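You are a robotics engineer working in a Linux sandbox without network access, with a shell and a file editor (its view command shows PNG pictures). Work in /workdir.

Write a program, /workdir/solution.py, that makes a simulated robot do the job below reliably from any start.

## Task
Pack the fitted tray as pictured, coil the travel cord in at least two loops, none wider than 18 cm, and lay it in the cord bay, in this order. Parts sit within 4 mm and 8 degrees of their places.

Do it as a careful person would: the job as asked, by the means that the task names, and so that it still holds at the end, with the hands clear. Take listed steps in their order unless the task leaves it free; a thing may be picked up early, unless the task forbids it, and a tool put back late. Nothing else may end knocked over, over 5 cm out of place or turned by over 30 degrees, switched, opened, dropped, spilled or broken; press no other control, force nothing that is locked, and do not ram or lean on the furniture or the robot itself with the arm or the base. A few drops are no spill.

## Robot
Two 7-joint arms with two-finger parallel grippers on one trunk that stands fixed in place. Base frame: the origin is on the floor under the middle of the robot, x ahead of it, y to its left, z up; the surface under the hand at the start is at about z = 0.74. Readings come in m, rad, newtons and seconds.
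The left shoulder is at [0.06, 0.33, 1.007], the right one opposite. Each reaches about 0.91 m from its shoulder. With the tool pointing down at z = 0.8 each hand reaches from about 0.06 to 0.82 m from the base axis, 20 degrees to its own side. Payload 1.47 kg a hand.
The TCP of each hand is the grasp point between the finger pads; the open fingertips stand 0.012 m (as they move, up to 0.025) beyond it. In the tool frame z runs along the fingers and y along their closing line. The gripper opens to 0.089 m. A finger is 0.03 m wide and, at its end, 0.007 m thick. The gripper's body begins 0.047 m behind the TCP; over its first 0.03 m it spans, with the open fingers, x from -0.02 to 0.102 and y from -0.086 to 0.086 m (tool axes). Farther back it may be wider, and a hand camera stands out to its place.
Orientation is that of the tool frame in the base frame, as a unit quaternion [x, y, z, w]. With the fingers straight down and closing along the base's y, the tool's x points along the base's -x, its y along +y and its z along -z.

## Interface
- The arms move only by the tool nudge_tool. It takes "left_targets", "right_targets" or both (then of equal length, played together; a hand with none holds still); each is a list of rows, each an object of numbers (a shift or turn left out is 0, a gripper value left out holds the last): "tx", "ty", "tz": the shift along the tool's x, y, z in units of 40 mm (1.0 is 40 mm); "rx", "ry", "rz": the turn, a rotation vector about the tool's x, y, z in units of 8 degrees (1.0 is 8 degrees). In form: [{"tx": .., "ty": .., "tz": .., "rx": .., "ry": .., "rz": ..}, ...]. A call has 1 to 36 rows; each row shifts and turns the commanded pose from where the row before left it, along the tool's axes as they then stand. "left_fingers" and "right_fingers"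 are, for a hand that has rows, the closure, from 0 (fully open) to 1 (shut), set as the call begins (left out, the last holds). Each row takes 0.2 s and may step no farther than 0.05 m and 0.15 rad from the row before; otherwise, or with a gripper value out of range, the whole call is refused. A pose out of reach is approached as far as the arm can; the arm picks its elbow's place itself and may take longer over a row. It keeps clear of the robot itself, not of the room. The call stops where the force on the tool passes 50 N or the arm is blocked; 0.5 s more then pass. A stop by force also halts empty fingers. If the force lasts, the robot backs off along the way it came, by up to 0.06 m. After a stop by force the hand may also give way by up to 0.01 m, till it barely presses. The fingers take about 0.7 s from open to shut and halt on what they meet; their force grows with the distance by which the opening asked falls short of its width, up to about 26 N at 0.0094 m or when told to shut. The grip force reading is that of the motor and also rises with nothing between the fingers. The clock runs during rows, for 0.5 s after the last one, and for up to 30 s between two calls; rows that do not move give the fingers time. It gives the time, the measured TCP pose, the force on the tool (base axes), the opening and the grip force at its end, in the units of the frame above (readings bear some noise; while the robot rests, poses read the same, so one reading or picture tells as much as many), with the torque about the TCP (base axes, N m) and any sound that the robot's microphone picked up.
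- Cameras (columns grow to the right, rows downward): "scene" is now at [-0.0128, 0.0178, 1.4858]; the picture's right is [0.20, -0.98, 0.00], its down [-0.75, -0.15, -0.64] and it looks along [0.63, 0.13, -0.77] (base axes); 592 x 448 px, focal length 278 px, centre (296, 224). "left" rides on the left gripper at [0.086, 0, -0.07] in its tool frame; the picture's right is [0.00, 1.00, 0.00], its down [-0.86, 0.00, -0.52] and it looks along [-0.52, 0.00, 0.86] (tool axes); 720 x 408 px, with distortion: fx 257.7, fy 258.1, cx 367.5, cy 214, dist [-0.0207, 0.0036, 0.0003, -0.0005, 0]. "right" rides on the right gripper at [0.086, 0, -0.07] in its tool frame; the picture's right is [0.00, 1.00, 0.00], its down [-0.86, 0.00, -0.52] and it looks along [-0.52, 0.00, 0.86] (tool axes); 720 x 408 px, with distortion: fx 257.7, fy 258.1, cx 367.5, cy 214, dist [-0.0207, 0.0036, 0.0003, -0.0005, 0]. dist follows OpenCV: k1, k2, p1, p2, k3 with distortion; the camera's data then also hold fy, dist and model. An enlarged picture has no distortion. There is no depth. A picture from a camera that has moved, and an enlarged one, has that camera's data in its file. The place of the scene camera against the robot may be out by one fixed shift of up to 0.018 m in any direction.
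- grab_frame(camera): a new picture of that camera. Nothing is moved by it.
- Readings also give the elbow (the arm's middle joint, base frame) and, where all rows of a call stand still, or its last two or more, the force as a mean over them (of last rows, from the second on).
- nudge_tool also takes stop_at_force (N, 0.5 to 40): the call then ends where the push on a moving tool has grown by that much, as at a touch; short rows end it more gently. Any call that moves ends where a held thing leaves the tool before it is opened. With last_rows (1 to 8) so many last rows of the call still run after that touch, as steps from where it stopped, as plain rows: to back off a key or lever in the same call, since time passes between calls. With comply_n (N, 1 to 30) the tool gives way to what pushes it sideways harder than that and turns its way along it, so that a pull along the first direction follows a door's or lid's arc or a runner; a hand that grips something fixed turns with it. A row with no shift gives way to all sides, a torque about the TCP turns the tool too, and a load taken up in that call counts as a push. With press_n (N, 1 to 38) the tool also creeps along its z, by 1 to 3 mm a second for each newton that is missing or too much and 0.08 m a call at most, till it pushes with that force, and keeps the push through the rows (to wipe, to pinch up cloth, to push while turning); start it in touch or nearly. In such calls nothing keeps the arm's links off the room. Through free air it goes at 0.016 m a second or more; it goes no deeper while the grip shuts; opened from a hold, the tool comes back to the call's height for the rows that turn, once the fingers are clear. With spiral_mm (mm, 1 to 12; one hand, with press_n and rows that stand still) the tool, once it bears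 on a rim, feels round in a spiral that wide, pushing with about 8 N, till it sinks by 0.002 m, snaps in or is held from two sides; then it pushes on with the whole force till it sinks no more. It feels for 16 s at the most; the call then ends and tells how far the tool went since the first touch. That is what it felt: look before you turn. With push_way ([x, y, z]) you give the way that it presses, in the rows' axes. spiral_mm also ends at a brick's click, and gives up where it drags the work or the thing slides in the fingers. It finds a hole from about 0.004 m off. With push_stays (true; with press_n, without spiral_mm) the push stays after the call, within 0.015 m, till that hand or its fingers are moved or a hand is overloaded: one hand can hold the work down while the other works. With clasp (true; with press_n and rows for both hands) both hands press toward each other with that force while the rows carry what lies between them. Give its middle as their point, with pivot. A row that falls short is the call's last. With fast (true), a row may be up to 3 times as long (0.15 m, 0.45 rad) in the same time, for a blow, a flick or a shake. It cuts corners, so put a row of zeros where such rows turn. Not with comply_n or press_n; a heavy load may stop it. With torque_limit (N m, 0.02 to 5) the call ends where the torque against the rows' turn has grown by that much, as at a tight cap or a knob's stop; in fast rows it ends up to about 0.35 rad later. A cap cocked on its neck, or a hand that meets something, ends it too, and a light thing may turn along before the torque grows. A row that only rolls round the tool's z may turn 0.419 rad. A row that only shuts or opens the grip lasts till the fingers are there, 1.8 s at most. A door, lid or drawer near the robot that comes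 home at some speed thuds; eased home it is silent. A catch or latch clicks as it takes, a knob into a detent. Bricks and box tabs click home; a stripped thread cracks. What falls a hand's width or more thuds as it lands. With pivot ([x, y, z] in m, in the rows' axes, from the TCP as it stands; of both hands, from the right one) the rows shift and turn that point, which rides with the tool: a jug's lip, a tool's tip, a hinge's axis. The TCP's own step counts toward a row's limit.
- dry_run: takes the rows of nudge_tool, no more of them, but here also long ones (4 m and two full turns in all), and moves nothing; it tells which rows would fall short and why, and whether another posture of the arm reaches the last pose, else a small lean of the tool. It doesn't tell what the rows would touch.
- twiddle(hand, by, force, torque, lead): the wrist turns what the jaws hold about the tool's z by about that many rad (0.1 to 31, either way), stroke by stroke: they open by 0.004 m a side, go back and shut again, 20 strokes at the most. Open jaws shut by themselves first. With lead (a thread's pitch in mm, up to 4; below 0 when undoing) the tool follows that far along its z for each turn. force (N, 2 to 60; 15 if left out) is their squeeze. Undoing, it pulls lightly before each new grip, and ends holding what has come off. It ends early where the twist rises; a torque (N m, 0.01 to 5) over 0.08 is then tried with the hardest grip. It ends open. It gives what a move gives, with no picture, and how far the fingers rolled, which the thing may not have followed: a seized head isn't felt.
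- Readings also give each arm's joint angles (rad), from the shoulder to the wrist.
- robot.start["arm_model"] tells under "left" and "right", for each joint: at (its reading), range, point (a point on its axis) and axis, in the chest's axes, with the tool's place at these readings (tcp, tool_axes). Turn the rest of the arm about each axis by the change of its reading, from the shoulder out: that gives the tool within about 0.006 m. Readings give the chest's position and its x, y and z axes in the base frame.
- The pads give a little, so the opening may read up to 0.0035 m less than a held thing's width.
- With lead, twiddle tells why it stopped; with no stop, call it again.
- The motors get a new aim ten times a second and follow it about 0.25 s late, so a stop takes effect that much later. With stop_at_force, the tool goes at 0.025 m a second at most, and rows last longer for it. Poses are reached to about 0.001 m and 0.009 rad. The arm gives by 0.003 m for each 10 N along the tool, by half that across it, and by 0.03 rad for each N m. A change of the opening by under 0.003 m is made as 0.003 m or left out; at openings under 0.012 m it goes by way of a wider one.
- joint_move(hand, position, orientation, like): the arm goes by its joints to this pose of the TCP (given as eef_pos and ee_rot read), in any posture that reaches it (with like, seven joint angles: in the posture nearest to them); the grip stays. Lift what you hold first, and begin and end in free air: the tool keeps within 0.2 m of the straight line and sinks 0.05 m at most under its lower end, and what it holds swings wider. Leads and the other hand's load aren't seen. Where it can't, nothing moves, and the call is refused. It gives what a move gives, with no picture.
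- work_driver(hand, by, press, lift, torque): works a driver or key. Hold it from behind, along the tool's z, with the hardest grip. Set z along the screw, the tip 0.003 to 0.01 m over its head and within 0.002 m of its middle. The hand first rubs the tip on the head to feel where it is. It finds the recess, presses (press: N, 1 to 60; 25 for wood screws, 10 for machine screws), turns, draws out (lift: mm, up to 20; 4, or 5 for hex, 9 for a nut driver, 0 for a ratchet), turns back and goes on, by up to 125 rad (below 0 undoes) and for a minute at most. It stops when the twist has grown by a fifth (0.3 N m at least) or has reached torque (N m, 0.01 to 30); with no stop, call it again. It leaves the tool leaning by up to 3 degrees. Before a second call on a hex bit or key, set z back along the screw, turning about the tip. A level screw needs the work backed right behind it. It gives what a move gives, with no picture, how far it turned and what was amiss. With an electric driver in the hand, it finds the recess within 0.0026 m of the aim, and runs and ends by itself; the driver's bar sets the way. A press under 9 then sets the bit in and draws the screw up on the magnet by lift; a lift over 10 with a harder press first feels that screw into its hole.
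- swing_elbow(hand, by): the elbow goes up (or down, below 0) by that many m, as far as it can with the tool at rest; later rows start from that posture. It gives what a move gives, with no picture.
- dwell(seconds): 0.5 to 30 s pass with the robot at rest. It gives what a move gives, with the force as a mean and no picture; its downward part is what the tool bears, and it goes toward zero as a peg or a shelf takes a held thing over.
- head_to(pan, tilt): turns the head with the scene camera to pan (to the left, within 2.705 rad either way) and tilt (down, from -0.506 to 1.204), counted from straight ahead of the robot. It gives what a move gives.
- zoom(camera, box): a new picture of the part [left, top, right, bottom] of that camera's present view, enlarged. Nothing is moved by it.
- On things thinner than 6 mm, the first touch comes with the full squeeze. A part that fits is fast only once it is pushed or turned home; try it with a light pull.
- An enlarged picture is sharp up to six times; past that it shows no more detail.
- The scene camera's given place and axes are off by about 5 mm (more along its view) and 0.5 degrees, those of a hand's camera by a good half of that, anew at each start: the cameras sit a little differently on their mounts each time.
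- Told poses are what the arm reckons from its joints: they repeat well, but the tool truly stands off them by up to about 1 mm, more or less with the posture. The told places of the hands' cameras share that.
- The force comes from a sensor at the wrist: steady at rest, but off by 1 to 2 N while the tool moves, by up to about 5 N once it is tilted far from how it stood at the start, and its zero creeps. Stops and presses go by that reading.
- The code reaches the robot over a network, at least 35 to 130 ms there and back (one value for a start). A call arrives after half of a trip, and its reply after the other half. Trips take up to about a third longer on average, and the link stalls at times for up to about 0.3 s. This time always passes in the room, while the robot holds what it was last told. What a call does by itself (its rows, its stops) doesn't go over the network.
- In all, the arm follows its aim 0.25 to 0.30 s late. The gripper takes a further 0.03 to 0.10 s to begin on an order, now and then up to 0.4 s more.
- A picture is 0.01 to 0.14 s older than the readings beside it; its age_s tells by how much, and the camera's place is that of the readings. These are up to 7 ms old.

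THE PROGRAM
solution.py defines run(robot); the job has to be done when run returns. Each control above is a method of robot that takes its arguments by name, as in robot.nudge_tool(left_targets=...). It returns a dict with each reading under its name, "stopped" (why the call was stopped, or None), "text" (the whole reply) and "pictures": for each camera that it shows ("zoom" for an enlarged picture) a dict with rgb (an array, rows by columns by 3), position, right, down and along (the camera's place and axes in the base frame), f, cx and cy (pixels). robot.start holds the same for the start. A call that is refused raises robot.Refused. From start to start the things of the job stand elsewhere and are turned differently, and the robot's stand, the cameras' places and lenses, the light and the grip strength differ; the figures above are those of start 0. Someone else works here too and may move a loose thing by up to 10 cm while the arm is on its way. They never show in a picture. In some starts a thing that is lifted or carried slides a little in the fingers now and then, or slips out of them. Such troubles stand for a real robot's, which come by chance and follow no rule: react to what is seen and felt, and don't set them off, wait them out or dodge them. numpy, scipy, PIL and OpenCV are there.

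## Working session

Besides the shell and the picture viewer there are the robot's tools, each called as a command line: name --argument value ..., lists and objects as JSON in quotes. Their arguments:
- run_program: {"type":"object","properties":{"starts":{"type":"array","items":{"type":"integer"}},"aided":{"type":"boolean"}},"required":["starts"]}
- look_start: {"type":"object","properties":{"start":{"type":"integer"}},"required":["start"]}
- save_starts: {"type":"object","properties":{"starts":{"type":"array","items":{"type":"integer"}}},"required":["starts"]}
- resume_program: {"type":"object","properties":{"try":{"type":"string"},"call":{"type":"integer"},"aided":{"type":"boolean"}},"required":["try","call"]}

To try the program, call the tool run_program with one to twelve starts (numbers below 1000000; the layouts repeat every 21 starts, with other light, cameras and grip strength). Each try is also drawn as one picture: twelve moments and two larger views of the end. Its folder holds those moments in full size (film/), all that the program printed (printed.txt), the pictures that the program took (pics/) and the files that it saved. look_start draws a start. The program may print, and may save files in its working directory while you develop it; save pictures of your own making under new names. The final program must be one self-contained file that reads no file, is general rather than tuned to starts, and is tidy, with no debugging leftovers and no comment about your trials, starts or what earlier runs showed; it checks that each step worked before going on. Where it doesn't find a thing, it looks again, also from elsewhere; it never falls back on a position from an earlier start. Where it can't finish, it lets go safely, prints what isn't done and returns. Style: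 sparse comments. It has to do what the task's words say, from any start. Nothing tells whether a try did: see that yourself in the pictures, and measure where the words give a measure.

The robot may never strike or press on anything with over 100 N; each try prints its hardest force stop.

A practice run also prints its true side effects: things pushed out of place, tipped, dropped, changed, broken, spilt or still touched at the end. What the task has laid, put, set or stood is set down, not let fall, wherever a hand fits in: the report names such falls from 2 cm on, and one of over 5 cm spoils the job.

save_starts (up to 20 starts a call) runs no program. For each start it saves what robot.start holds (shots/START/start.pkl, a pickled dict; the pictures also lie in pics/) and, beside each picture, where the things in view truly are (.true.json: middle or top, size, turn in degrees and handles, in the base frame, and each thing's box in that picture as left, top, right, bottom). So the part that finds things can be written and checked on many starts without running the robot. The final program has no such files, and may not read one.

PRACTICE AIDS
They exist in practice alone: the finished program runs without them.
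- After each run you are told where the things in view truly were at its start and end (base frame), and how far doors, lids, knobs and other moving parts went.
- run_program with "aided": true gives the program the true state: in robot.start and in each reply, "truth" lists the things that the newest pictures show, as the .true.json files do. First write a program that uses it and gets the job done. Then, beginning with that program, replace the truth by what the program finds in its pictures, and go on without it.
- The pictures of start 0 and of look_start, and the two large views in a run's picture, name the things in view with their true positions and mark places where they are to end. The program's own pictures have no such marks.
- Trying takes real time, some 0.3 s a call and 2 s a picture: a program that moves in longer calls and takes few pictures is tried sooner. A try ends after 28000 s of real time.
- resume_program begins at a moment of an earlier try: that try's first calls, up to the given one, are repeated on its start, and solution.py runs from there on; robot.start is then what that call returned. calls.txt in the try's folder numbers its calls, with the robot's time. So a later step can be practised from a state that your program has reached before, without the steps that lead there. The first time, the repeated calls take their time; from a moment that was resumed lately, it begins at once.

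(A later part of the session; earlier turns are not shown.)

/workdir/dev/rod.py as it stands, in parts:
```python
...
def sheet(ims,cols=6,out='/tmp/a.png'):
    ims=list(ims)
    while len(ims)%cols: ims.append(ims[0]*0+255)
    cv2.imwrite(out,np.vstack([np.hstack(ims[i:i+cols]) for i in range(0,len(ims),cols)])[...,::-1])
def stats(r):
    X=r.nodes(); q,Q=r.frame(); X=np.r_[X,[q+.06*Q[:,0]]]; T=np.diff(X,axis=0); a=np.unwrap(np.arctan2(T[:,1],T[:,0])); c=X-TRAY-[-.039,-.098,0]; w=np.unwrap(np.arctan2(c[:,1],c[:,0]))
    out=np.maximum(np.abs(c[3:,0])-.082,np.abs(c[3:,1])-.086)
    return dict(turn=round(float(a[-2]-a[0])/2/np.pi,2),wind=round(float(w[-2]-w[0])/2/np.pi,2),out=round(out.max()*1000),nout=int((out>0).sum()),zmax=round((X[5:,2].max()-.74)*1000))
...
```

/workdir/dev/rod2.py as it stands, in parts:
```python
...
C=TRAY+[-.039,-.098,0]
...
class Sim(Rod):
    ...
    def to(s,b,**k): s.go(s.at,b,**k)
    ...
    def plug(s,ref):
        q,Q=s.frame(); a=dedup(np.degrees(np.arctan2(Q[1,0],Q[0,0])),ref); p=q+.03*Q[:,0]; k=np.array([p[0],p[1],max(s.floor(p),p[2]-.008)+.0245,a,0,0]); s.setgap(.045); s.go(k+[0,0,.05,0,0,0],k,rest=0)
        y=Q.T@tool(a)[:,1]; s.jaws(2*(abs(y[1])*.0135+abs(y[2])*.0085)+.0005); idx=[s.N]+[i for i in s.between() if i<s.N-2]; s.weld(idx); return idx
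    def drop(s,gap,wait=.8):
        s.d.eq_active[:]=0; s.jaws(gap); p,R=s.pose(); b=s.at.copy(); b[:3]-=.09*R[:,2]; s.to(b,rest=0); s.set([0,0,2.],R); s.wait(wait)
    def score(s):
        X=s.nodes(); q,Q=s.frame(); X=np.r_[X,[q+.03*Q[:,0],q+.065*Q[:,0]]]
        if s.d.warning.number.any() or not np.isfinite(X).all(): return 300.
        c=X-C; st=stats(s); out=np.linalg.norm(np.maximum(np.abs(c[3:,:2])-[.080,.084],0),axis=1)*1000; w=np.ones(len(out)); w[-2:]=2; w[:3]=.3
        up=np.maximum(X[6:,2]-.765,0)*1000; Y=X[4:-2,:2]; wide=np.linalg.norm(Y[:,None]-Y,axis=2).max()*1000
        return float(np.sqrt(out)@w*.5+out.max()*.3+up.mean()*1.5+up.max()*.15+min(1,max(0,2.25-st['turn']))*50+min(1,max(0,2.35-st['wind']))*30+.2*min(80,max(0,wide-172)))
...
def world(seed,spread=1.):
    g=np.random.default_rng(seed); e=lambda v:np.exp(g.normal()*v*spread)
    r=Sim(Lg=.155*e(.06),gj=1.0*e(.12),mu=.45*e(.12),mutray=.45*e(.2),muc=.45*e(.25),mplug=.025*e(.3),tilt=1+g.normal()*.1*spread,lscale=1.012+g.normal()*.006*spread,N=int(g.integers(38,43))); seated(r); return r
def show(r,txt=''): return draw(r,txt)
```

```bash
cd /workdir; cat dev/rod2.py; cat dev/seq.py; cat dev/seqview.py
```

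```text
import os; os.environ['OMP_NUM_THREADS']='1'; os.environ['OPENBLAS_NUM_THREADS']='1'
from rod import *
import rod
mujoco.set_mju_user_warning(lambda m:None)
C=TRAY+[-.039,-.098,0]
def tool(h,lx=0,ly=0): return Rot.from_rotvec(np.radians([ly,-lx,0])).as_matrix()@aim(np.radians(h))
class Sim(Rod):
    def __init__(s,Lg=0.155,gj=1.0,mu=0.45,mplug=0.025,N=40,rho=0.03,dt=0.007,tau=0.03,mutray=None,muf=0.8,muc=None,tilt=1.0,drop=.012,lscale=1.015,mend=1.0,it=40,packed=True):
        s.N=N; s.dt=dt; Dr=(D0[0]+[0,0,-.0055*(1-tilt)],Rot.from_rotvec(np.array([.24*tilt,.14*tilt,-.022])).as_matrix()); P=rest(N,Dr,drop); P=P[0]+(P-P[0])*lscale
        l=np.linalg.norm(np.diff(P,axis=0),axis=1).mean(); s.l=l; k=rho*9.81*Lg**3/l; mutray=mutray or mu; muc=muc or mu; Fs=[]
        for i in range(N+1):
            t=(P[i+1]-P[i]) if i<N else np.array([0,-1,0.055]); t=t/np.linalg.norm(t); y=np.cross([0,0,1],t); y/=np.linalg.norm(y); Fs.append(np.array([t,y,np.cross(t,y)]).T)
        body=''; pp,pR=Dr
        for i in range(N+1):
            body+=f'<body name="c{i}" pos="{f(pR.T@(P[i]-pp))}" quat="{f(wxyz(pR.T@Fs[i]))}">'; pp,pR=P[i],Fs[i]; m=2 if i==0 else mend if i==N else 1
            for ax,kk in (('0 1 0',k*m),('0 0 1',k*m),('1 0 0',k*gj*m)): body+=f'<joint type="hinge" axis="{ax}" stiffness="{kk}" damping="{kk*tau}" armature="{k*dt*dt}"/>'
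            if i<N: body+=f'<geom type="capsule" fromto="0 0 0 {np.linalg.norm(P[i+1]-P[i])} 0 0" size="0.0025" mass="{rho*l}" friction="{muc}" contype="{int(i>0)}" conaffinity="{int(i>0)}"/>'
            else: body+=f'<geom type="capsule" fromto="0.005 0 0 0.02 0 0" size="0.006" mass="{mplug*.2}" friction="{muc}"/><geom type="box" pos="0.037 0 0" size="0.015 0.0135 0.0085" mass="{mplug*.75}" friction="{muc}"/><geom type="box" pos="0.06 0 0" size="0.008 0.007 0.003" mass="{mplug*.05}" friction="{muc}"/>'
        body+='</body>'*(N+1)
        def box(x0,x1,y0,y1,z1): return f'<geom type="box" pos="{f(TRAY+[(x0+x1)/2,(y0+y1)/2,.72+(z1+.02)/2])}" size="{f([(x1-x0)/2,(y1-y0)/2,(z1+.02)/2])}" friction="{mutray}" priority="1" contype="0"/>'
        tray=box(-.125,.125,-.188,.188,.005)+box(-.125,-.121,-.188,.188,.029)+box(.121,.125,-.188,.188,.029)+box(-.125,.125,-.188,-.184,.029)+box(.043,.047,-.188,-.008,.029)+box(-.055,.047,-.012,-.008,.029)+box(-.098,-.052,.034,.05,.043)
        for c,r,h in (((.01,.048),.04,.03),((.01,.048),.025,.061),((.09,.028),.014,.079)) if packed else (): tray+=f'<geom type="cylinder" pos="{f(TRAY+[*c,.74+h/2])}" size="{r} {h/2}" friction="{mu}" contype="0"/>'
        tray+=f'<geom type="capsule" fromto="{f(TRAY+[.086,-.11,.761])} {f(TRAY+[.086,-.16,.761])}" size="0.016" friction="{mu}" contype="0"/><geom type="box" pos="0.888 0.14 0.873" euler="0 40 0" size="0.003 0.19 0.172" friction="{mu}" contype="0"/>'
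        h0=np.array([.054,0,0]); g=f'contype="0" friction="{muf}"'
        hand=f'''<body name="hand" pos="0 0 2" gravcomp="1"><freejoint/><inertial pos="0 0 0" mass="1000" diaginertia="100 100 100"/>
<geom name="f0" type="box" size="0.013 0.0035 0.036" {g}/><geom name="f1" type="box" size="0.013 0.0035 0.036" {g}/><geom name="f2" type="box" size="0.012 0.006 0.024" {g}/><geom name="f3" type="box" size="0.012 0.006 0.024" {g}/>
<geom type="box" pos="0 0 -0.085" size="0.025 0.05 0.04" {g}/><geom type="box" pos="0.086 0 -0.08" size="0.015 0.02 0.015" {g}/></body>'''
        welds=''.join(f'<weld body1="hand" body2="c{N}" active="false" solref="{2*dt} 1" solimp="0.999 0.9999 0.001" torquescale="0.3"/>' for i in range(4))
        xml=f'''<mujoco><option timestep="{dt}" integrator="implicitfast" cone="elliptic" impratio="3" iterations="{it}" jacobian="dense" solver="PGS" tolerance="1e-9"><flag midphase="disable"/></option>
<default><geom solref="{2*dt} 1" solimp="0.99 0.999 0.001"/></default><worldbody><geom type="plane" pos="0 0 0.74" size="2 2 1" friction="{mu}" priority="1" contype="0"/>{tray}
<body name="dryer" mocap="true" pos="{f(Dr[0])}" quat="{f(wxyz(Dr[1]))}"><geom type="capsule" fromto="{f(h0)} {f(h0+.105*HD)}" size="0.015" contype="0" friction="{mu}"/><geom type="capsule" fromto="0.036 0 0 0.1 0 0" size="0.035" contype="0" friction="{mu}"/>{body}</body>{hand}</worldbody><equality>{welds}</equality></mujoco>'''
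        s.m=mujoco.MjModel.from_xml_string(xml); s.d=mujoco.MjData(s.m); s.ids=[s.m.body(f'c{i}').id for i in range(N+1)]; s.mid={'dryer':0}; s.fg=[s.m.geom(f'f{i}').id for i in range(4)]
        s.m.geom_sameframe[s.fg]=0; s.setgap(.03); mujoco.mj_forward(s.m,s.d); s.bad=0
    def setgap(s,g):
        s.g=g; s.m.geom_pos[s.fg]=[[0,g/2+.0035,-.0115],[0,-g/2-.0035,-.0115],[0,g/2+.0105,-.024],[0,-g/2-.0105,-.024]]
    def pose(s,n='hand'):
        if n=='dryer': return Rod.pose(s,n)
        if n=='left': return np.array([0,0,2.]),np.eye(3)
        return s.d.qpos[-7:-4].copy(),Rot.from_quat(np.roll(s.d.qpos[-4:],-1)).as_matrix()
    def set(s,p,R): s.d.qpos[-7:-4]=p; s.d.qpos[-4:]=wxyz(R); s.d.qvel[-6:]=0
    def go(s,a,b,speed=.2,rest=.1):
        """a, b: x,y,z,heading,lean x,lean y"""
        a=np.r_[a,np.zeros(6-len(a))]; b=np.r_[b,np.zeros(6-len(b))]; T=max(np.linalg.norm(b[:3]-a[:3])/speed,abs(b[3]-a[3])/(speed*450),.2); K=max(2,int(T/s.dt/8))
        P=a+(b-a)*(np.arange(K+1)/K)[:,None]; Q=Rot.from_rotvec(np.radians(np.c_[P[:,5],-P[:,4],0*P[:,0]]))*Rot.from_euler('Z',np.radians(P[:,3])[:,None])*Rot.from_rotvec([np.pi,0,0])
        W=(Q[:-1].inv()*Q[1:]).as_rotvec()/(8*s.dt); q=np.roll(Q.as_quat(),1,1); v=(b-a)[:3]/(K*8*s.dt)
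        for i in range(K):
            s.d.qpos[-7:-4]=P[i,:3]; s.d.qpos[-4:]=q[i]; s.d.qvel[-6:-3]=v; s.d.qvel[-3:]=W[i]; mujoco.mj_step(s.m,s.d,8)
        s.d.qpos[-7:-4]=P[-1,:3]; s.d.qpos[-4:]=q[-1]; s.d.qvel[-6:]=0; s.wait(rest); s.at=b
    def to(s,b,**k): s.go(s.at,b,**k)
    def jaws(s,g,T=.25):
        for x in np.linspace(s.g,g,16): s.setgap(x); s.wait(T/16)
    def between(s):
        p,R=s.pose(); X=(s.nodes()-p)@R; out=[]
        for i in range(1,s.N):
            if X[i,0]*X[i+1,0]<=0:
                c=X[i]+(X[i+1]-X[i])*X[i,0]/(X[i,0]-X[i+1,0])
                if abs(c[1])<s.g/2+.001 and -.02<c[2]<.0245: out.append(i)
        return out
    def weld(s,idx):
        p,R=s.pose()
        for e,i in enumerate(idx[:4]):
            q,Q=s.frame(i); s.m.eq_obj2id[e]=s.ids[i]; s.m.eq_data[e,:3]=0; s.m.eq_data[e,3:6]=R.T@(q-p); s.m.eq_data[e,6:10]=wxyz(R.T@Q); s.d.eq_active[e]=1
    def point(s,sv):
        X=s.nodes(); u=np.arange(len(X))*s.l; g=lambda v:np.array([np.interp(v,u,X[:,k]) for k in range(3)]); t=g(sv+.02)-g(sv-.02)
        return g(sv),np.degrees(np.arctan2(t[1],t[0]))
    def floor(s,p): return .7455 if abs(p[0]-TRAY[0])<.13 and abs(p[1]-TRAY[1])<.193 else .7403
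    def cord(s,sv,ref,dh=0,gap=.022):
        p,a=s.point(sv); a=dedup(a,ref)+dh; k=np.array([p[0],p[1],max(s.floor(p),p[2]-.006)+.0245,a,0,0]); s.setgap(gap); s.go(k+[0,0,.05,0,0,0],k,rest=0)
        n=max(1,len(s.between())); s.jaws(.0053*n); idx=s.between(); s.weld(idx); return idx
    def plug(s,ref):
        q,Q=s.frame(); a=dedup(np.degrees(np.arctan2(Q[1,0],Q[0,0])),ref); p=q+.03*Q[:,0]; k=np.array([p[0],p[1],max(s.floor(p),p[2]-.008)+.0245,a,0,0]); s.setgap(.045); s.go(k+[0,0,.05,0,0,0],k,rest=0)
        y=Q.T@tool(a)[:,1]; s.jaws(2*(abs(y[1])*.0135+abs(y[2])*.0085)+.0005); idx=[s.N]+[i for i in s.between() if i<s.N-2]; s.weld(idx); return idx
    def drop(s,gap,wait=.8):
        s.d.eq_active[:]=0; s.jaws(gap); p,R=s.pose(); b=s.at.copy(); b[:3]-=.09*R[:,2]; s.to(b,rest=0); s.set([0,0,2.],R); s.wait(wait)
    def score(s):
        X=s.nodes(); q,Q=s.frame(); X=np.r_[X,[q+.03*Q[:,0],q+.065*Q[:,0]]]
        if s.d.warning.number.any() or not np.isfinite(X).all(): return 300.
        c=X-C; st=stats(s); out=np.linalg.norm(np.maximum(np.abs(c[3:,:2])-[.080,.084],0),axis=1)*1000; w=np.ones(len(out)); w[-2:]=2; w[:3]=.3
        up=np.maximum(X[6:,2]-.765,0)*1000; Y=X[4:-2,:2]; wide=np.linalg.norm(Y[:,None]-Y,axis=2).max()*1000
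        return float(np.sqrt(out)@w*.5+out.max()*.3+up.mean()*1.5+up.max()*.15+min(1,max(0,2.25-st['turn']))*50+min(1,max(0,2.35-st['wind']))*30+.2*min(80,max(0,wide-172)))
def part(s,i0,i1,turn):
    X=s.nodes(); q,Q=s.frame(); X=np.r_[X,[q+.03*Q[:,0],q+.065*Q[:,0]]]; X=X[int(i0/s.l):int(i1/s.l)+1]
    if s.d.warning.number.any() or not np.isfinite(X).all(): return 300.
    T=np.diff(X,axis=0); a=np.unwrap(np.arctan2(T[:,1],T[:,0])); out=np.linalg.norm(np.maximum(np.abs((X-C)[:,:2])-[.080,.084],0),axis=1)*1000; up=np.maximum(X[:,2]-.76,0)*1000
    return float(np.sqrt(out).sum()*.5+up.mean()*1.5+min(1,max(0,turn-(a[-1]-a[0])/6.283))*50)
def world(seed,spread=1.):
    g=np.random.default_rng(seed); e=lambda v:np.exp(g.normal()*v*spread)
    r=Sim(Lg=.155*e(.06),gj=1.0*e(.12),mu=.45*e(.12),mutray=.45*e(.2),muc=.45*e(.25),mplug=.025*e(.3),tilt=1+g.normal()*.1*spread,lscale=1.012+g.normal()*.006*spread,N=int(g.integers(38,43))); seated(r); return r
def show(r,txt=''): return draw(r,txt)
from rod2 import *; import sys,time,functools
from cma import cma
# action: kind, ref heading, [s, mid x,y,z,h, over x,y,h, end x,y,z,h, lean x,y]
SIG=[.025,.02,.02,.025,25,.015,.015,20,.015,.015,.005,20,8,8]
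F1=('cord',-200,[.255,.59,.003,.94,15,.64,-.035,110,.66,.025,.785,58,-15,-14])
PL=('plug',-90,[0,.66,-.08,.83,125,.57,.03,235,.56,-.02,.773,250,0,0])
SEQ={'A':[F1],
 'X4':[F1,('cord',-90,[.86,.56,-.02,.95,110,.62,.05,130,.62,.06,.777,140,0,0])],
 'X1':[F1,('cord',-90,[.8,.56,-.02,.95,90,.635,.05,90,.635,.05,.777,100,0,0]),('plug',-40,[0,.6,-.08,.8,0,.61,-.03,40,.62,-.02,.777,60,0,0])],
 'X5':[F1,('plug',-90,[0,.68,-.12,.85,100,.58,.04,200,.55,.0,.778,245,0,0]),('plug',220,[0,.55,-.0,.8,290,.58,-.03,380,.61,-.01,.778,450,0,0])],
 'X2':[PL,('plug',200,[0,.55,.02,.8,260,.56,-.02,340,.59,.0,.773,440,0,0]),('cord',-200,[.26,.59,.0,.94,15,.64,-.03,100,.66,.02,.785,58,-10,-10])],
 'X6':[F1,('cord',-90,[.68,.56,-.03,.92,0,.6,-.03,20,.62,-.04,.777,40,0,0]),('plug',60,[0,.66,.0,.85,150,.57,.04,240,.56,-.02,.777,330,0,0])]}
def act(r,kind,ref,v,g,ims=None,noise=1.):
    v=np.array(v,float); n=lambda a:g.normal()*a*noise
    idx=r.plug(ref) if kind=='plug' else r.cord(np.clip(v[0]+n(.008),.1,1.05),ref,n(4))
    d=np.array([n(.0015),n(.0015),0,0,0,0]); a=r.at.copy(); mid=np.array([*v[1:3],max(v[3],.8),v[4],0,0]); up=a+(mid-a)*[.15,.15,0,.1,0,0]; up[2]=min(a[2]+.08,max(mid[2],a[2]+.02))
    for k in (up,mid,[*v[5:7],min(.85,mid[2]),v[7],v[12],v[13]],[np.clip(v[8],C[0]-.068,C[0]+.068),np.clip(v[9],C[1]-.072,C[1]+.072),max(v[10],.771),v[11],v[12],v[13]]):
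        r.to(np.array(k)+d)
        if ims is not None and k is not up: ims.append(show(r,f'{kind} {idx} {a[3]:.0f}>{k[3]:.0f}'))
    r.bad+=max(0,abs(r.at[3]-a[3])-335)*.3+max(0,np.hypot(v[12],v[13])-25)*.5+(not idx)*20
    r.drop(.04 if kind=='plug' else .016)
    if ims is not None: ims.append(show(r,'free'))
@functools.lru_cache(16)
def cached(seed): r=world(seed); return r,r.save()
def runseq(name,x,seed,ims=None):
    r,st=cached(seed%12); mujoco.mj_resetData(r.m,r.d); r.restore(st); g=np.random.default_rng(seed); r.bad=0
    for (kind,ref,_),v in zip(SEQ[name],np.reshape(x,(-1,14))): act(r,kind,ref,v,g,ims)
    r.wait(1.); return r
def cost(name,x,gen):
    try:
        r=runseq(name,x,gen); return part(r,.08,.5,.95) if name=='A' else part(r,.6,1.3,1.1) if name=='B' else r.score()+r.bad
    except ValueError: return 300.
if __name__=='__main__':
    for name in sys.argv[2:]:
        fn=f'dev/opt_{name}.npy'; x0=np.load(fn) if os.path.exists(fn) else np.ravel([a[2] for a in SEQ[name]])
        m,b=cma(functools.partial(cost,name),x0,SIG*len(SEQ[name]),1000,lam=20,T=float(sys.argv[1]),seed=int(time.time())); np.save(fn,m)
        print(name,'FINAL',[round(cost(name,m,k),1) for k in range(12)],flush=True)
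from seq import *
ims=[]
for name in sys.argv[1].split(','):
  x=np.load(f'dev/opt_{name}.npy'); print(np.round(x.reshape(-1,14),3).tolist())
  for seed in eval(sys.argv[2]):
    I=[]; r=runseq(name,x,seed,I); print(name,seed,round(r.score(),1),stats(r)); I[-1]=show(r,'end'); ims+=[i for k,i in enumerate(I) if k%4>=int(sys.argv[3])]
sheet(ims,int(sys.argv[4]))
```

View /workdir/start0/pics/000_scene.png

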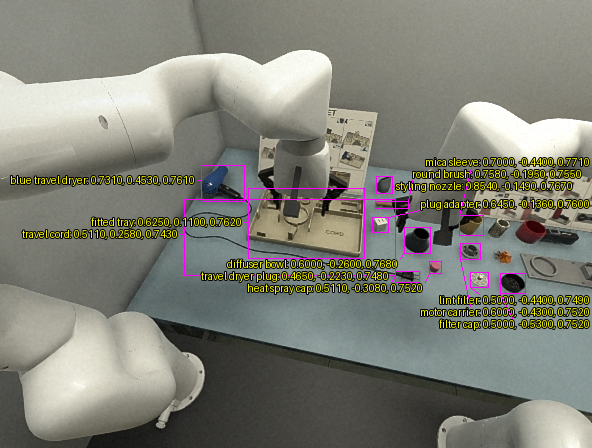

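```bash
cd /workdir; cat dev/rod.py; ls runs/007_start0 runs/009_start0; tail -30 runs/009_start0/printed.txt
```

```text
import numpy as np, mujoco
from scipy.spatial.transform import Rotation as Rot
from scipy.ndimage import gaussian_filter1d
TRAY=np.array([0.625,0.11,0.])
HD=np.array([-np.sin(0.197),-np.cos(0.197),0]); ROOT=np.array([0.054,0,0])+0.136*HD
D0=(np.array([.653,.503,.782]),Rot.from_rotvec([.24,.14,-.022]).as_matrix())
D1=(np.array([.514,.25,.781]),np.eye(3))
def wxyz(R): return np.roll(Rot.from_matrix(R).as_quat(),1)
def rest(N,D0,drop):
    W=np.load('/workdir/dev/cord0.npy'); r=D0[0]+D0[1]@ROOT
    P=np.c_[W,np.full(len(W),0.7425)]; s=np.arange(len(P))*.01
    P[:,:2]+=(r[:2]-P[0,:2])*np.exp(-s/.03)[:,None]; P[:,2]+=(r[2]-.7425)*np.exp(-(s/drop)**2)+.0035*np.exp(-(1.1-s)/.03)
    Q=np.r_[2*P[0]-P[8:0:-1],P,2*P[-1]-P[-2:-10:-1]]; P=gaussian_filter1d(Q,0.8,axis=0)[8:-8]
    c=np.r_[0,np.cumsum(np.linalg.norm(np.diff(P,axis=0),axis=1))]; u=np.linspace(0,c[-1],N+1)
    return np.c_[[np.interp(u,c,P[:,k]) for k in range(3)]].T
def f(v): return ' '.join(f'{x:.6g}' for x in np.ravel(v))
class Rod:
    def __init__(s,Lg=0.155,gj=1.0,mu=0.45,mplug=0.025,N=40,rho=0.03,dt=0.006,tau=0.03,mutray=None,tilt=1.0,drop=.012,lscale=1.015,mend=1.0,hand=True,muf=1.0,cone='elliptic',it=40,solver='PGS'):
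        s.N=N; s.dt=dt; Dr=(D0[0]+[0,0,-.0055*(1-tilt)],Rot.from_rotvec(np.array([.24*tilt,.14*tilt,-.022])).as_matrix()); P=rest(N,Dr,drop); P=P[0]+(P-P[0])*lscale; l=np.linalg.norm(P[1]-P[0]); s.l=l; EI=rho*9.81*Lg**3; k=EI/l; mutray=mutray or mu
        Fs=[]
        for i in range(N+1):
            t=(P[i+1]-P[i]) if i<N else np.array([0,-1,0.055]); t=t/np.linalg.norm(t); y=np.cross([0,0,1],t); y/=np.linalg.norm(y); Fs.append(np.array([t,y,np.cross(t,y)]).T)
        body=''; pp,pR=Dr
        arm=k*dt*dt*1.0
        for i in range(N+1):
            body+=f'<body name="c{i}" pos="{f(pR.T@(P[i]-pp))}" quat="{f(wxyz(pR.T@Fs[i]))}">'; pp,pR=P[i],Fs[i]
            m=2 if i==0 else mend if i==N else 1
            for ax,kk in (('0 1 0',k*m),('0 0 1',k*m),('1 0 0',k*gj*m)):
                body+=f'<joint type="hinge" axis="{ax}" stiffness="{kk}" damping="{kk*tau}" armature="{arm}"/>'
            if i<N: body+=f'<geom type="capsule" fromto="0 0 0 {np.linalg.norm(P[i+1]-P[i])} 0 0" size="0.0025" mass="{rho*l}" friction="{mu}" {"contype=\'0\' conaffinity=\'0\'" if i==0 else "contype='3'"}/>'
            else: body+=f'<geom type="capsule" fromto="0.005 0 0 0.02 0 0" size="0.006" mass="{mplug*.2}" friction="{mu}"/><geom type="box" pos="0.037 0 0" size="0.015 0.015 0.0085" mass="{mplug*.75}" friction="{mu}"/><geom type="box" pos="0.06 0 0" size="0.008 0.007 0.003" mass="{mplug*.05}" friction="{mu}"/>'
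        body+='</body>'*(N+1)
        def box(x0,x1,y0,y1,z1): return f'<geom type="box" pos="{f(TRAY+[(x0+x1)/2,(y0+y1)/2,.72+(z1+.02)/2])}" size="{f([(x1-x0)/2,(y1-y0)/2,(z1+.02)/2])}" friction="{mutray}" contype="0"/>'
        tray=box(-.125,.125,-.188,.188,.005)+box(-.125,-.121,-.188,.188,.029)+box(.121,.125,-.188,.188,.029)+box(-.125,.125,-.188,-.184,.029)+box(.043,.047,-.188,-.008,.029)+box(-.055,.047,-.012,-.008,.029)+box(-.098,-.052,.034,.05,.043)
        for c,r,h in (((.01,.048),.04,.03),((.01,.048),.025,.061),((.09,.028),.014,.079)):
            tray+=f'<geom type="cylinder" pos="{f(TRAY+[*c,.74+h/2])}" size="{r} {h/2}" friction="{mu}" contype="0"/>'
        tray+=f'<geom type="capsule" fromto="{f(TRAY+[.086,-.11,.761])} {f(TRAY+[.086,-.16,.761])}" size="0.016" friction="{mu}" contype="0"/>'
        tray+=f'<geom type="box" pos="0.888 0.14 0.873" euler="0 40 0" size="0.003 0.19 0.172" friction="{mu}" contype="0"/>'
        h0=np.array([.054,0,0])
        hands=''.join(f'''<body name="{h}" mocap="true" pos="0 {y} 2">
<geom type="box" pos="0 0 -0.085" size="0.025 0.05 0.04" contype="0" conaffinity="{int(hand)}" friction="{mu}"/><geom type="box" pos="0.086 0 -0.08" size="0.015 0.02 0.015" contype="0" conaffinity="{int(hand)}" friction="{mu}"/></body>
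<body name="{h}a" mocap="true" pos="0 {y} 2.5"><geom type="box" pos="0 0 -0.0115" size="0.014 0.0035 0.036" contype="0" conaffinity="2" friction="{muf}"/><geom type="box" pos="0 0.007 -0.024" size="0.012 0.006 0.024" contype="0" conaffinity="2" friction="{muf}"/></body>
<body name="{h}b" mocap="true" pos="0 {y} 3"><geom type="box" pos="0 0 -0.0115" size="0.014 0.0035 0.036" contype="0" conaffinity="2" friction="{muf}"/><geom type="box" pos="0 -0.007 -0.024" size="0.012 0.006 0.024" contype="0" conaffinity="2" friction="{muf}"/></body>''' for h,y in (('right',-1),('left',1)))
        xml=f'''<mujoco><option timestep="{dt}" integrator="implicitfast" cone="{cone}" impratio="3" iterations="{it}" jacobian="dense" solver="{solver}" tolerance="1e-5"/>
<default><geom solref="{2*dt} 1" solimp="0.99 0.999 0.001"/></default><worldbody><geom type="plane" pos="0 0 0.74" size="2 2 1" friction="{mu}" contype="0"/>{tray}
<body name="dryer" mocap="true" pos="{f(Dr[0])}" quat="{f(wxyz(Dr[1]))}"><geom type="capsule" fromto="{f(h0)} {f(h0+.105*HD)}" size="0.015" contype="0" friction="{mu}"/><geom type="capsule" fromto="0.036 0 0 0.1 0 0" size="0.035" contype="0" friction="{mu}"/>{body}</body>{hands}</worldbody>
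<equality><weld name="right" body1="right" body2="c{N}" active="false" solref="{2*dt} 1" solimp="0.999 0.9999 0.001" torquescale="0.3"/><weld name="left" body1="left" body2="c{N}" active="false" solref="{2*dt} 1" solimp="0.999 0.9999 0.001" torquescale="0.3"/></equality></mujoco>'''
        s.m=mujoco.MjModel.from_xml_string(xml); s.d=mujoco.MjData(s.m); s.ids=[s.m.body(f'c{i}').id for i in range(N+1)]
        s.mid={n:s.m.body(n).mocapid[0] for n in ('dryer','right','left','righta','rightb','lefta','leftb')}; s.gap={'left':0.027,'right':0.027}
        mujoco.mj_forward(s.m,s.d); s.log=[]
    def nodes(s): return s.d.xpos[s.ids].copy()
    def frame(s,i=-1): return s.d.xpos[s.ids[i]].copy(),s.d.xmat[s.ids[i]].reshape(3,3).copy()
    def pose(s,n): return s.d.mocap_pos[s.mid[n]].copy(),Rot.from_quat(np.roll(s.d.mocap_quat[s.mid[n]],-1)).as_matrix()
    def put(s,n,p,R):
        q=wxyz(R); s.d.mocap_pos[s.mid[n]]=p; s.d.mocap_quat[s.mid[n]]=q
        if n!='dryer':
            for k,g in (('a',1),('b',-1)): s.d.mocap_pos[s.mid[n+k]]=p+R[:,1]*g*(s.gap[n]/2+.0035); s.d.mocap_quat[s.mid[n+k]]=q
    def grip(s,h,i=-1,rel=None):
        p,R=s.pose(h); q,Q=s.frame(i); e=s.m.equality(h).id; s.m.eq_obj2id[e]=s.ids[i]
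        a,B=rel if rel is not None else (R.T@(q-p),R.T@Q)
        s.m.eq_data[e,:3]=0; s.m.eq_data[e,3:6]=a; s.m.eq_data[e,6:10]=wxyz(B); s.d.eq_active[e]=1
    def release(s,h): s.d.eq_active[s.m.equality(h).id]=0
    def wait(s,T): mujoco.mj_step(s.m,s.d,max(1,int(round(T/s.dt))))
    def path(s,n,ps,Rs,T,sub=1):
        """n may be a name; ps, Rs are way points, T seconds in all"""
        p0,R0=s.pose(n); ps=np.r_[[p0],ps]; qs=np.array([wxyz(R) for R in [R0,*Rs]])
        for i in range(1,len(qs)):
            if qs[i]@qs[i-1]<0: qs[i]*=-1
        K=max(1,int(T/s.dt/sub)); u=np.arange(1,K+1)/K*(len(ps)-1); g=np.arange(len(ps))
        P=np.c_[[np.interp(u,g,ps[:,k]) for k in range(3)]].T; Q=np.c_[[np.interp(u,g,qs[:,k]) for k in range(4)]].T; Q/=np.linalg.norm(Q,axis=1)[:,None]
        Y=Rot.from_quat(np.roll(Q,-1,1)).apply([0,1,0])
        for p,q,y in zip(P,Q,Y):
            s.d.mocap_pos[s.mid[n]]=p; s.d.mocap_quat[s.mid[n]]=q
            if n!='dryer':
                for k,g in (('a',1),('b',-1)): s.d.mocap_pos[s.mid[n+k]]=p+y*g*(s.gap[n]/2+.0035); s.d.mocap_quat[s.mid[n+k]]=q
            mujoco.mj_step(s.m,s.d,sub)
    def move(s,n,p,R,speed=0.2,rest=0.4):
        p0,R0=s.pose(n); rv=Rot.from_matrix(R0.T@R).as_rotvec(); T=max(np.linalg.norm(p-p0)/speed,np.linalg.norm(rv)/(speed*3.3),0.2)
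        u=np.arange(1,9)/8; s.path(n,[p0+(p-p0)*x for x in u],[R0@Rot.from_rotvec(rv*x).as_matrix() for x in u],T)
        if rest: s.wait(rest)
    def save(s): return [a.copy() for a in (s.d.qpos,s.d.qvel,s.d.mocap_pos,s.d.mocap_quat,s.d.eq_active,s.m.eq_data,s.m.eq_obj2id)]
    def restore(s,st):
        for a,b in zip((s.d.qpos,s.d.qvel,s.d.mocap_pos,s.d.mocap_quat,s.d.eq_active,s.m.eq_data,s.m.eq_obj2id),st): a[:]=b
        mujoco.mj_forward(s.m,s.d)
def aim(yaw=0.0,pitch=0.0,roll=0.0): return Rot.from_euler('ZYZ',[yaw,-pitch,roll]).as_matrix()@np.diag([1.,-1.,-1.])
GD=np.array([HD,np.cross([0,0,-1],HD),[0,0,-1]]).T; gD=np.array([0.054,0,0.008])+0.058*HD
def carry(r,p,R,speed=.15): Rd=R@GD.T; r.move('dryer',np.array(p)-Rd@gD,Rd,speed)
def replay(r):
    out={}; r.wait(.3); p=D0[0]+D0[1]@gD; place=D1[0]+gD
    carry(r,p+[0,-.01,.1],D0[1]@GD,.1); carry(r,[.5,.38,.88],GD); out['a']=r.nodes()
    carry(r,[.38,.3,.86],GD); carry(r,[.38,.05,.86],GD); out['b']=r.nodes()
    carry(r,place+[0,-.03,.07],GD); carry(r,place+[0,0,.05],GD); out['c']=r.nodes(); carry(r,place,GD,.05); r.wait(.5); out['0']=r.nodes()
    a=np.radians(-26); R=aim(a); c=np.array([.527,-.256,.748]); d=np.array([np.cos(a),np.sin(a),0]); p=c-.006*d+[0,0,.018]
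    F=Rot.from_euler('ZY',[a,-.09]).as_matrix(); rel=(R.T@(c-.0345*F[:,0]-p),R.T@F)
    q,Q=r.frame(); R1=Q@rel[1].T; r.put('right',q-R1@rel[0],R1); r.grip('right',rel=rel); r.move('right',p,R)
    for k,(q,Q) in enumerate(((p+[0,0,.1],R),([.45,-.3,1.1],aim(-.8)),([.45,-.65,1.1],aim(-1.4)),([.4,-.85,1.],aim(-1.4)),([.4,-.65,.9],aim(-1.4)),([.4,-.3,.85],aim(-1.4)),([.4,-.3,.768],aim(-1.4)))):
        r.move('right',np.array(q),Q,rest=.8); out[str(k+1)]=r.nodes()
    return out
import cv2
SIDE=0
def draw(r,txt='',S=380):
    """top view (x up, y left) above a side view"""
    X=r.nodes(); q,Q=r.frame(); im=np.full((int(.54*S)+SIDE*int(.22*S),int(.72*S),3),255,np.uint8)
    top=lambda p:(int((.38-p[1])*S),int((.84-p[0])*S)); side=lambda p:(int((.38-p[1])*S),int((.61+.14-(p[2]-.74))*S))
    for a,b in (((-.123,-.186),(.123,.186)),((-.123,-.186),(.045,-.01))): cv2.rectangle(im,top(TRAY+[*a,0]),top(TRAY+[*b,0]),(200,170,120),1)
    for c,rr in (((.01,.048),.04),((.09,.028),.014)): cv2.circle(im,top(TRAY+[*c,0]),int(rr*S),(150,150,150),1)
    cv2.line(im,top(D1[0]+[.054,0,0]),top(D1[0]+ROOT),(170,170,170),8)
    cv2.rectangle(im,side([0,.298,.74]),side([0,-.078,.769]),(200,170,120),1); cv2.line(im,side([0,.4,.74]),side([0,-.6,.74]),(180,180,180),1)
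    X=np.r_[X,[q+.068*Q[:,0]]]
    for f in (top,side)[:1+SIDE]:
        for i in np.argsort(X[1:,2]+X[:-1,2]):
            z=(X[i,2]+X[i+1,2])/2; c=(0,0,0) if z<.758 else (0,150,0) if z<.769 else (255,140,0) if z<.79 else (255,0,0) if z<.85 else (0,0,255)
            cv2.line(im,f(X[i]),f(X[i+1]),c,5 if i==len(X)-2 else 2,cv2.LINE_AA)
        for h,c in (('right',(200,0,200)),('left',(0,170,200))):
            p,R=r.pose(h)
            if p[2]<1.9: cv2.circle(im,f(p),4,c,1); cv2.line(im,f(p),f(p-.06*R[:,2]),c,1)
    cv2.putText(im,txt,(3,12),0,.42,(0,0,0),1,cv2.LINE_AA); cv2.rectangle(im,(0,0),im.shape[1::-1],(0,0,0),1); return im
def sheet(ims,cols=6,out='/tmp/a.png'):
    ims=list(ims)
    while len(ims)%cols: ims.append(ims[0]*0+255)
    cv2.imwrite(out,np.vstack([np.hstack(ims[i:i+cols]) for i in range(0,len(ims),cols)])[...,::-1])
def stats(r):
    X=r.nodes(); q,Q=r.frame(); X=np.r_[X,[q+.06*Q[:,0]]]; T=np.diff(X,axis=0); a=np.unwrap(np.arctan2(T[:,1],T[:,0])); c=X-TRAY-[-.039,-.098,0]; w=np.unwrap(np.arctan2(c[:,1],c[:,0]))
    out=np.maximum(np.abs(c[3:,0])-.082,np.abs(c[3:,1])-.086)
    return dict(turn=round(float(a[-2]-a[0])/2/np.pi,2),wind=round(float(w[-2]-w[0])/2/np.pi,2),out=round(out.max()*1000),nout=int((out>0).sum()),zmax=round((X[5:,2].max()-.74)*1000))
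def seated(r):
    r.wait(.2); carry(r,D0[0]+D0[1]@gD+[0,-.01,.1],D0[1]@GD,.15); carry(r,[.5,.38,.88],GD); carry(r,D1[0]+gD+[0,0,.07],GD); carry(r,D1[0]+gD,GD,.1); r.wait(.5)
def takeplug(r,h='right'):
    q,Q=r.frame(); a=np.arctan2(Q[1,0],Q[0,0]); R=aim(a); p=q+.0285*Q[:,0]+[0,0,.018]; r.gap[h]=.027; r.put(h,p,R); r.grip(h); return p,a
def yawpath(r,h,keys,speed=.2,ims=None):
    """keys: rows x,y,z,heading(deg)[,lean toward +x, lean toward +y]; first row is the present"""
    K=np.array([list(k)+[0]*(6-len(k)) for k in keys],float)
    for a,b in zip(K,K[1:]):
        T=max(np.linalg.norm(b[:3]-a[:3])/speed,abs(b[3]-a[3])/(speed*400),.3); u=np.arange(1,13)[:,None]/12; P=a+(b-a)*u
        r.path(h,P[:,:3],[Rot.from_rotvec(np.radians([p[5],-p[4],0])).as_matrix()@aim(np.radians(p[3])) for p in P],T); r.wait(.15)
        if ims is not None: ims.append(draw(r,f'{h[0]} {b[0]:.2f} {b[1]:.2f} {b[2]:.3f} {b[3]:.0f}'))

def takecord(r,h,sv,head=None):
    i=int(sv/r.l); q,Q=r.frame(i); a=np.arctan2(Q[1,0],Q[0,0]); p=q+r.l/2*Q[:,0]+[0,0,.022]; r.gap[h]=.0062; r.put(h,p,aim(a)); r.grip(h,i); return p,a
def letgo(r,h,gap,T=.4):
    r.release(h); p,R=r.pose(h)
    for g in np.linspace(r.gap[h],gap,20): r.gap[h]=g; r.put(h,p,R); r.wait(T/20)
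def away(r,h,d=.12):
    p,R=r.pose(h); r.move(h,p-d*R[:,2],R,rest=0); r.put(h,np.array([0,0,2.+(h=='left')]),R)
def dedup(a,ref): return a+360*round((ref-a)/360)
def setshape(r,P,twist=lambda s:0):
    """P a dense curve from the root; twist(s) extra roll of the frames"""
    c=np.r_[0,np.cumsum(np.linalg.norm(np.diff(P,axis=0),axis=1))]; u=np.arange(r.N+2)*r.l; X=np.c_[[np.interp(u,c,P[:,k]) for k in range(3)]].T
    r.put('dryer',*D1); F=D1[1]; G=None
    for i in range(r.N+1):
        B=Rot.from_quat(np.roll(r.m.body_quat[r.ids[i]],-1)).as_matrix(); t=X[i+1]-X[i]; t/=np.linalg.norm(t)
        if G is None: G=F@B
        ax=np.cross(G[:,0],t); G=Rot.from_rotvec(ax/(np.linalg.norm(ax)+1e-12)*np.arccos(np.clip(G[:,0]@t,-1,1))).as_matrix()@G
        W=G@Rot.from_euler('X',twist(u[i])).as_matrix(); r.d.qpos[3*i:3*i+3]=Rot.from_matrix((F@B).T@W).as_euler('YZX'); F=W
    r.d.qvel[:]=0; mujoco.mj_forward(r.m,r.d)
def coil(R=.068):
    C=TRAY+[-.039,-.098,0]; root=D1[0]+ROOT; th=np.radians(180)+np.linspace(0,18,600); rr=R-np.linspace(0,.015,600)
    H=np.c_[C[0]+rr*np.cos(th),C[1]+rr*np.sin(th),.752+.01*np.exp(-(th-np.pi)*1.5)+.0*th]; H[:,2]+=np.clip((th-np.pi-4)/6.28,0,3)*.005
    u=np.linspace(0,1,30,endpoint=False)[:,None]; a,b,c,d=root,root+.03*HD,H[0]+[0,.03,.006],H[0]
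    return np.r_[(1-u)**3*a+3*u*(1-u)**2*b+3*u*u*(1-u)*c+u**3*d,H]
runs/007_start0:
calls.txt
film
film.png
pics
pics.pkl
printed.txt
solution.py

runs/009_start0:
calls.txt
film
film.png
pics
pics.pkl
printed.txt
solution.py
left to [0.27 0.36 1.05] err mm [ -4.6   9.4 -71.2] deg 45.94 stopped (left hand): the arm was blocked; the commanded pose is now the measured one t 45.9 [-0.81 -0.71 -0.04  2.69  0.53  1.62 -1.51]
right to [ 0.522 -0.253  0.866] err mm [ 0.3  0.6 -0.5] deg 0.17 None t 48.1 [ 0.13  0.13  0.04  2.2  -0.01  0.82  0.63]
right gap 0.0486 force 0.0 t 49.4
right to [ 0.522 -0.253  0.766] err mm [-0.3 -0.2  0. ] deg 0.12 None t 50.8 [ 0.13  0.34  0.04  2.25 -0.02  0.55  0.64]
right gap 0.0269 force 25.2 t 52.0
right to [ 0.522 -0.253  0.87 ] err mm [-0.1  0.3  0.2] deg 0.35 None t 53.5 [ 0.13  0.12  0.04  2.19 -0.01  0.83  0.63]
right to [ 0.4  -0.55  0.85] err mm [0.6 0.2 1.4] deg 0.18 None t 57.2 [-0.25 -0.04 -0.32  2.44 -0.02  0.73  1.02]
right to [ 0.42 -0.3   0.8 ] err mm [0.6 1.  0.4] deg 0.11 None t 60.9 [ 0.04 -0.03  0.04  2.63  0.    0.54  1.66]
right to [ 0.45 -0.25  1.25] err mm [-0.2  0.  -0.1] deg 0.16 None t 65.9 [ 0.12 -0.08  0.08  1.29  0.    1.93  1.77]
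right to [ 0.45 -0.25  1.25] err mm [-0.8  0.2 -0.7] deg 0.49 None t 70.4 [ 0.17 -0.09  0.03  1.3   0.    1.92  0.2 ]
right to [ 0.45 -0.25  1.25] err mm [-0.1 -0.3  0.8] deg 0.26 None t 73.6 [ 0.22 -0.08 -0.02  1.28  0.    1.93 -1.37]
right to [ 0.45 -0.45  1.2 ] err mm [-0.1  0.2  1. ] deg 0.35 None t 77.3 [ 0.1  -0.15 -0.35  1.51 -0.06  1.78 -2.87]
right to [ 0.55 -0.1   1.  ] err mm [ 0.5  0.3 -0.1] deg 0.47 None t 82.0 [ 0.42  0.22  0.03  1.67 -0.01  1.24 -2.7 ]
right to [0.586 0.012 0.88 ] err mm [-0.6  0.2  0.1] deg 0.3 None t 85.2 [ 0.52  0.61  0.07  1.44 -0.04  1.09 -2.88]
right to [0.586 0.012 0.773] err mm [0.3 0.8 0.9] deg 0.3 None t 87.8 [ 0.51  0.77  0.09  1.51 -0.07  0.87 -2.88]
right gap 0.0528 force 0.0 t 90.3
right to [0.586 0.012 0.9  ] err mm [-0.2  0.1 -0.8] deg 0.46 None t 91.9 [ 0.52  0.6   0.08  1.4  -0.06  1.14 -2.88]
{'name': 'travel dryer plug', 'centre': [0.626, 0.067, 0.758], 'size': [0.034, 0.018, 0.069], 'yaw': 53.0, 'tilt': 74, 'foot_top_z': [0.738, 0.779]}
[(np.float64(0.521607235722205), np.float64(-0.25336977311926556), np.float64(0.766), -26, None), (np.float64(0.521607235722205), np.float64(-0.25336977311926556), 0.87, -26, None), (0.4, -0.55, 0.85, -90, 'a'), (0.42, -0.3, 0.8, -90, 'b'), (0.45, -0.25, 1.25, -90, 'c'), (0.45, -0.25, 1.25, 0, None), (0.45, -0.25, 1.25, 90, 'd'), (0.45, -0.45, 1.2, 150, 'e'), (0.55, -0.1, 1.0, 180, 'f'), (0.586, 0.012, 0.88, 200, 'g'), (0.586, 0.012, 0.773, 200, 'h'), (0.586, 0.012, 0.9, 200, 'i')]
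```

```bash
cd /workdir; pkill -f dev/seq.py; cat > dev/wind.py <<'E'
from rod2 import *
import sys
def orbit(h,r,z,c=(0,0),lead=0):
    a=np.radians(h-90-lead); return [C[0]+c[0]+r*np.cos(a),C[1]+c[1]+r*np.sin(a),z,h,0,0]
if __name__=='__main__':
    ims=[]; rad=float(sys.argv[1]); end=float(sys.argv[2])
    for seed in range(3):
        r=world(seed); ims.append(show(r,'start')); r.plug(-90); a=r.at.copy(); r.to(a+[0,0,.07,0,0,0])
        r.to([.62,-.2,.85,30,0,0]); r.to(orbit(90,rad,.82)); ims.append(show(r,'90')); r.to(orbit(135,rad,.775))
        for h in np.arange(150,end+1,15):
            r.to(orbit(h,rad,.772),rest=0)
            if h%90==0: ims.append(show(r,str(h)))
        r.drop(.04); ims.append(show(r,'free')); print(stats(r),r.score())
        while len(ims)%6: ims.append(ims[0]*0+255)
    sheet(ims,6)
E
time python3 dev/wind.py 0.045 900
```

```text
{'turn': 1.42, 'wind': 0.51, 'out': 178, 'nout': 33, 'zmax': 33} 284.6447520622751
{'turn': 2.32, 'wind': 1.5, 'out': 66, 'nout': 12, 'zmax': 40} 92.15615991642727
{'turn': 0.47, 'wind': 1.74, 'out': 86, 'nout': 15, 'zmax': 46} 164.9154277601706
real	0m5.307s
user	0m5.227s
sys	0m0.044s
```

View /tmp/a.png

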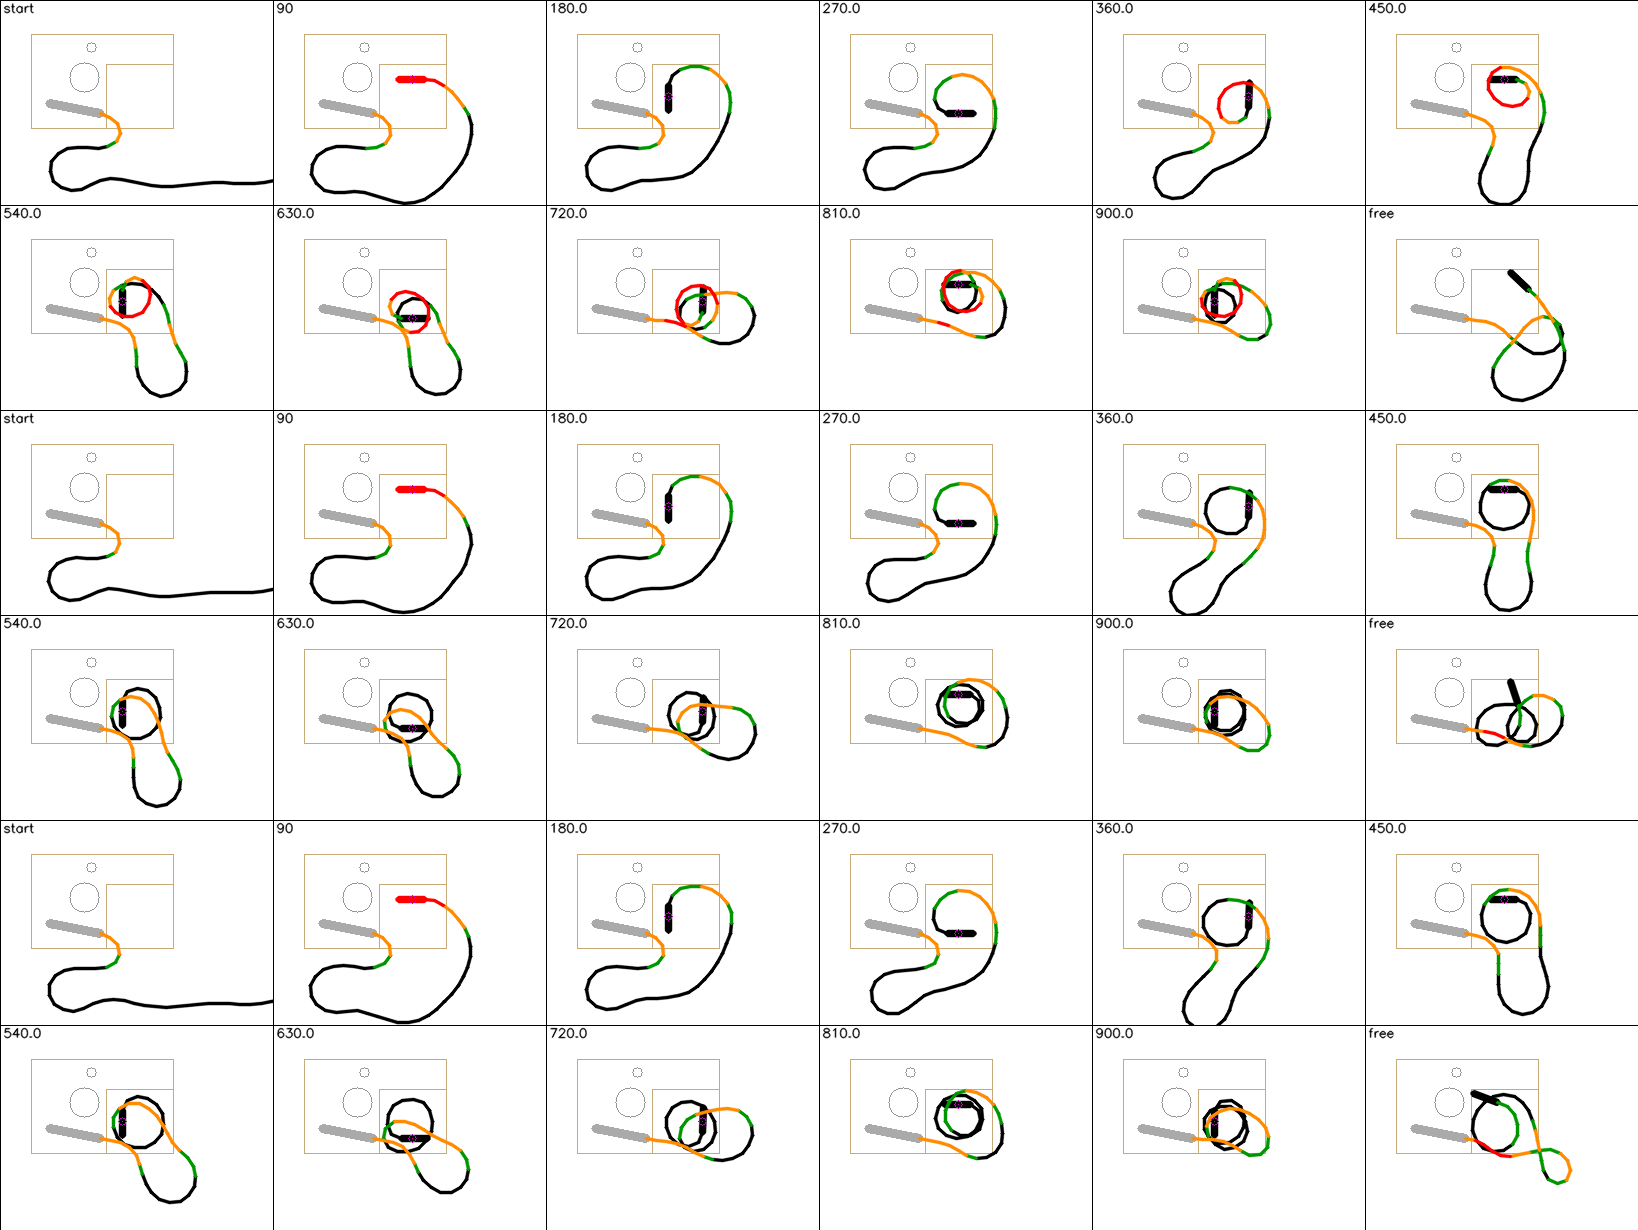

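```bash
cd /workdir; cat > dev/wind.py <<'E'
from rod2 import *
import sys
def orbit(h,r,z,c=(0,0),lead=0):
    a=np.radians(h-90-lead); return [C[0]+c[0]+r*np.cos(a),C[1]+c[1]+r*np.sin(a),z,h,0,0]
if __name__=='__main__':
    ims=[]; rad=float(sys.argv[1]); end=float(sys.argv[2]); back=float(sys.argv[3]); lead=float(sys.argv[4])
    for seed in range(3):
        r=world(seed); r.plug(-90); a=r.at.copy(); r.to(a+[0,0,.07,0,0,0])
        r.to([.62,-.2,.85,30,0,0]); r.to(orbit(90,rad,.82,lead=lead)); r.to(orbit(135,rad,.775,lead=lead))
        for h in np.arange(150,end+1,15):
            r.to(orbit(h,rad,.772,lead=lead),rest=0)
            if h%90==0 and h>=end-90*8: ims.append(show(r,str(h)))
        for h in np.arange(end,back-1,-15):
            r.to(orbit(h,rad,.772,lead=lead),rest=0)
            if h%90==0 and h<end: ims.append(show(r,str(h)))
        r.drop(.04); ims.append(show(r,'free')); print(stats(r),r.score())
        while len(ims)%6: ims.append(ims[0]*0+255)
    sheet(ims,6)
E
time python3 dev/wind.py 0.055 990 810 -20
```

```text
{'turn': 1.52, 'wind': 1.73, 'out': 88, 'nout': 23, 'zmax': 48} 170.40807762707263
{'turn': 0.28, 'wind': -0.11, 'out': 247, 'nout': 39, 'zmax': 109} 410.4569874810485
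{'turn': 2.37, 'wind': 2.58, 'out': 9, 'nout': 2, 'zmax': 80} 24.75015083205801
real	0m6.066s
user	0m6.011s
sys	0m0.042s
```

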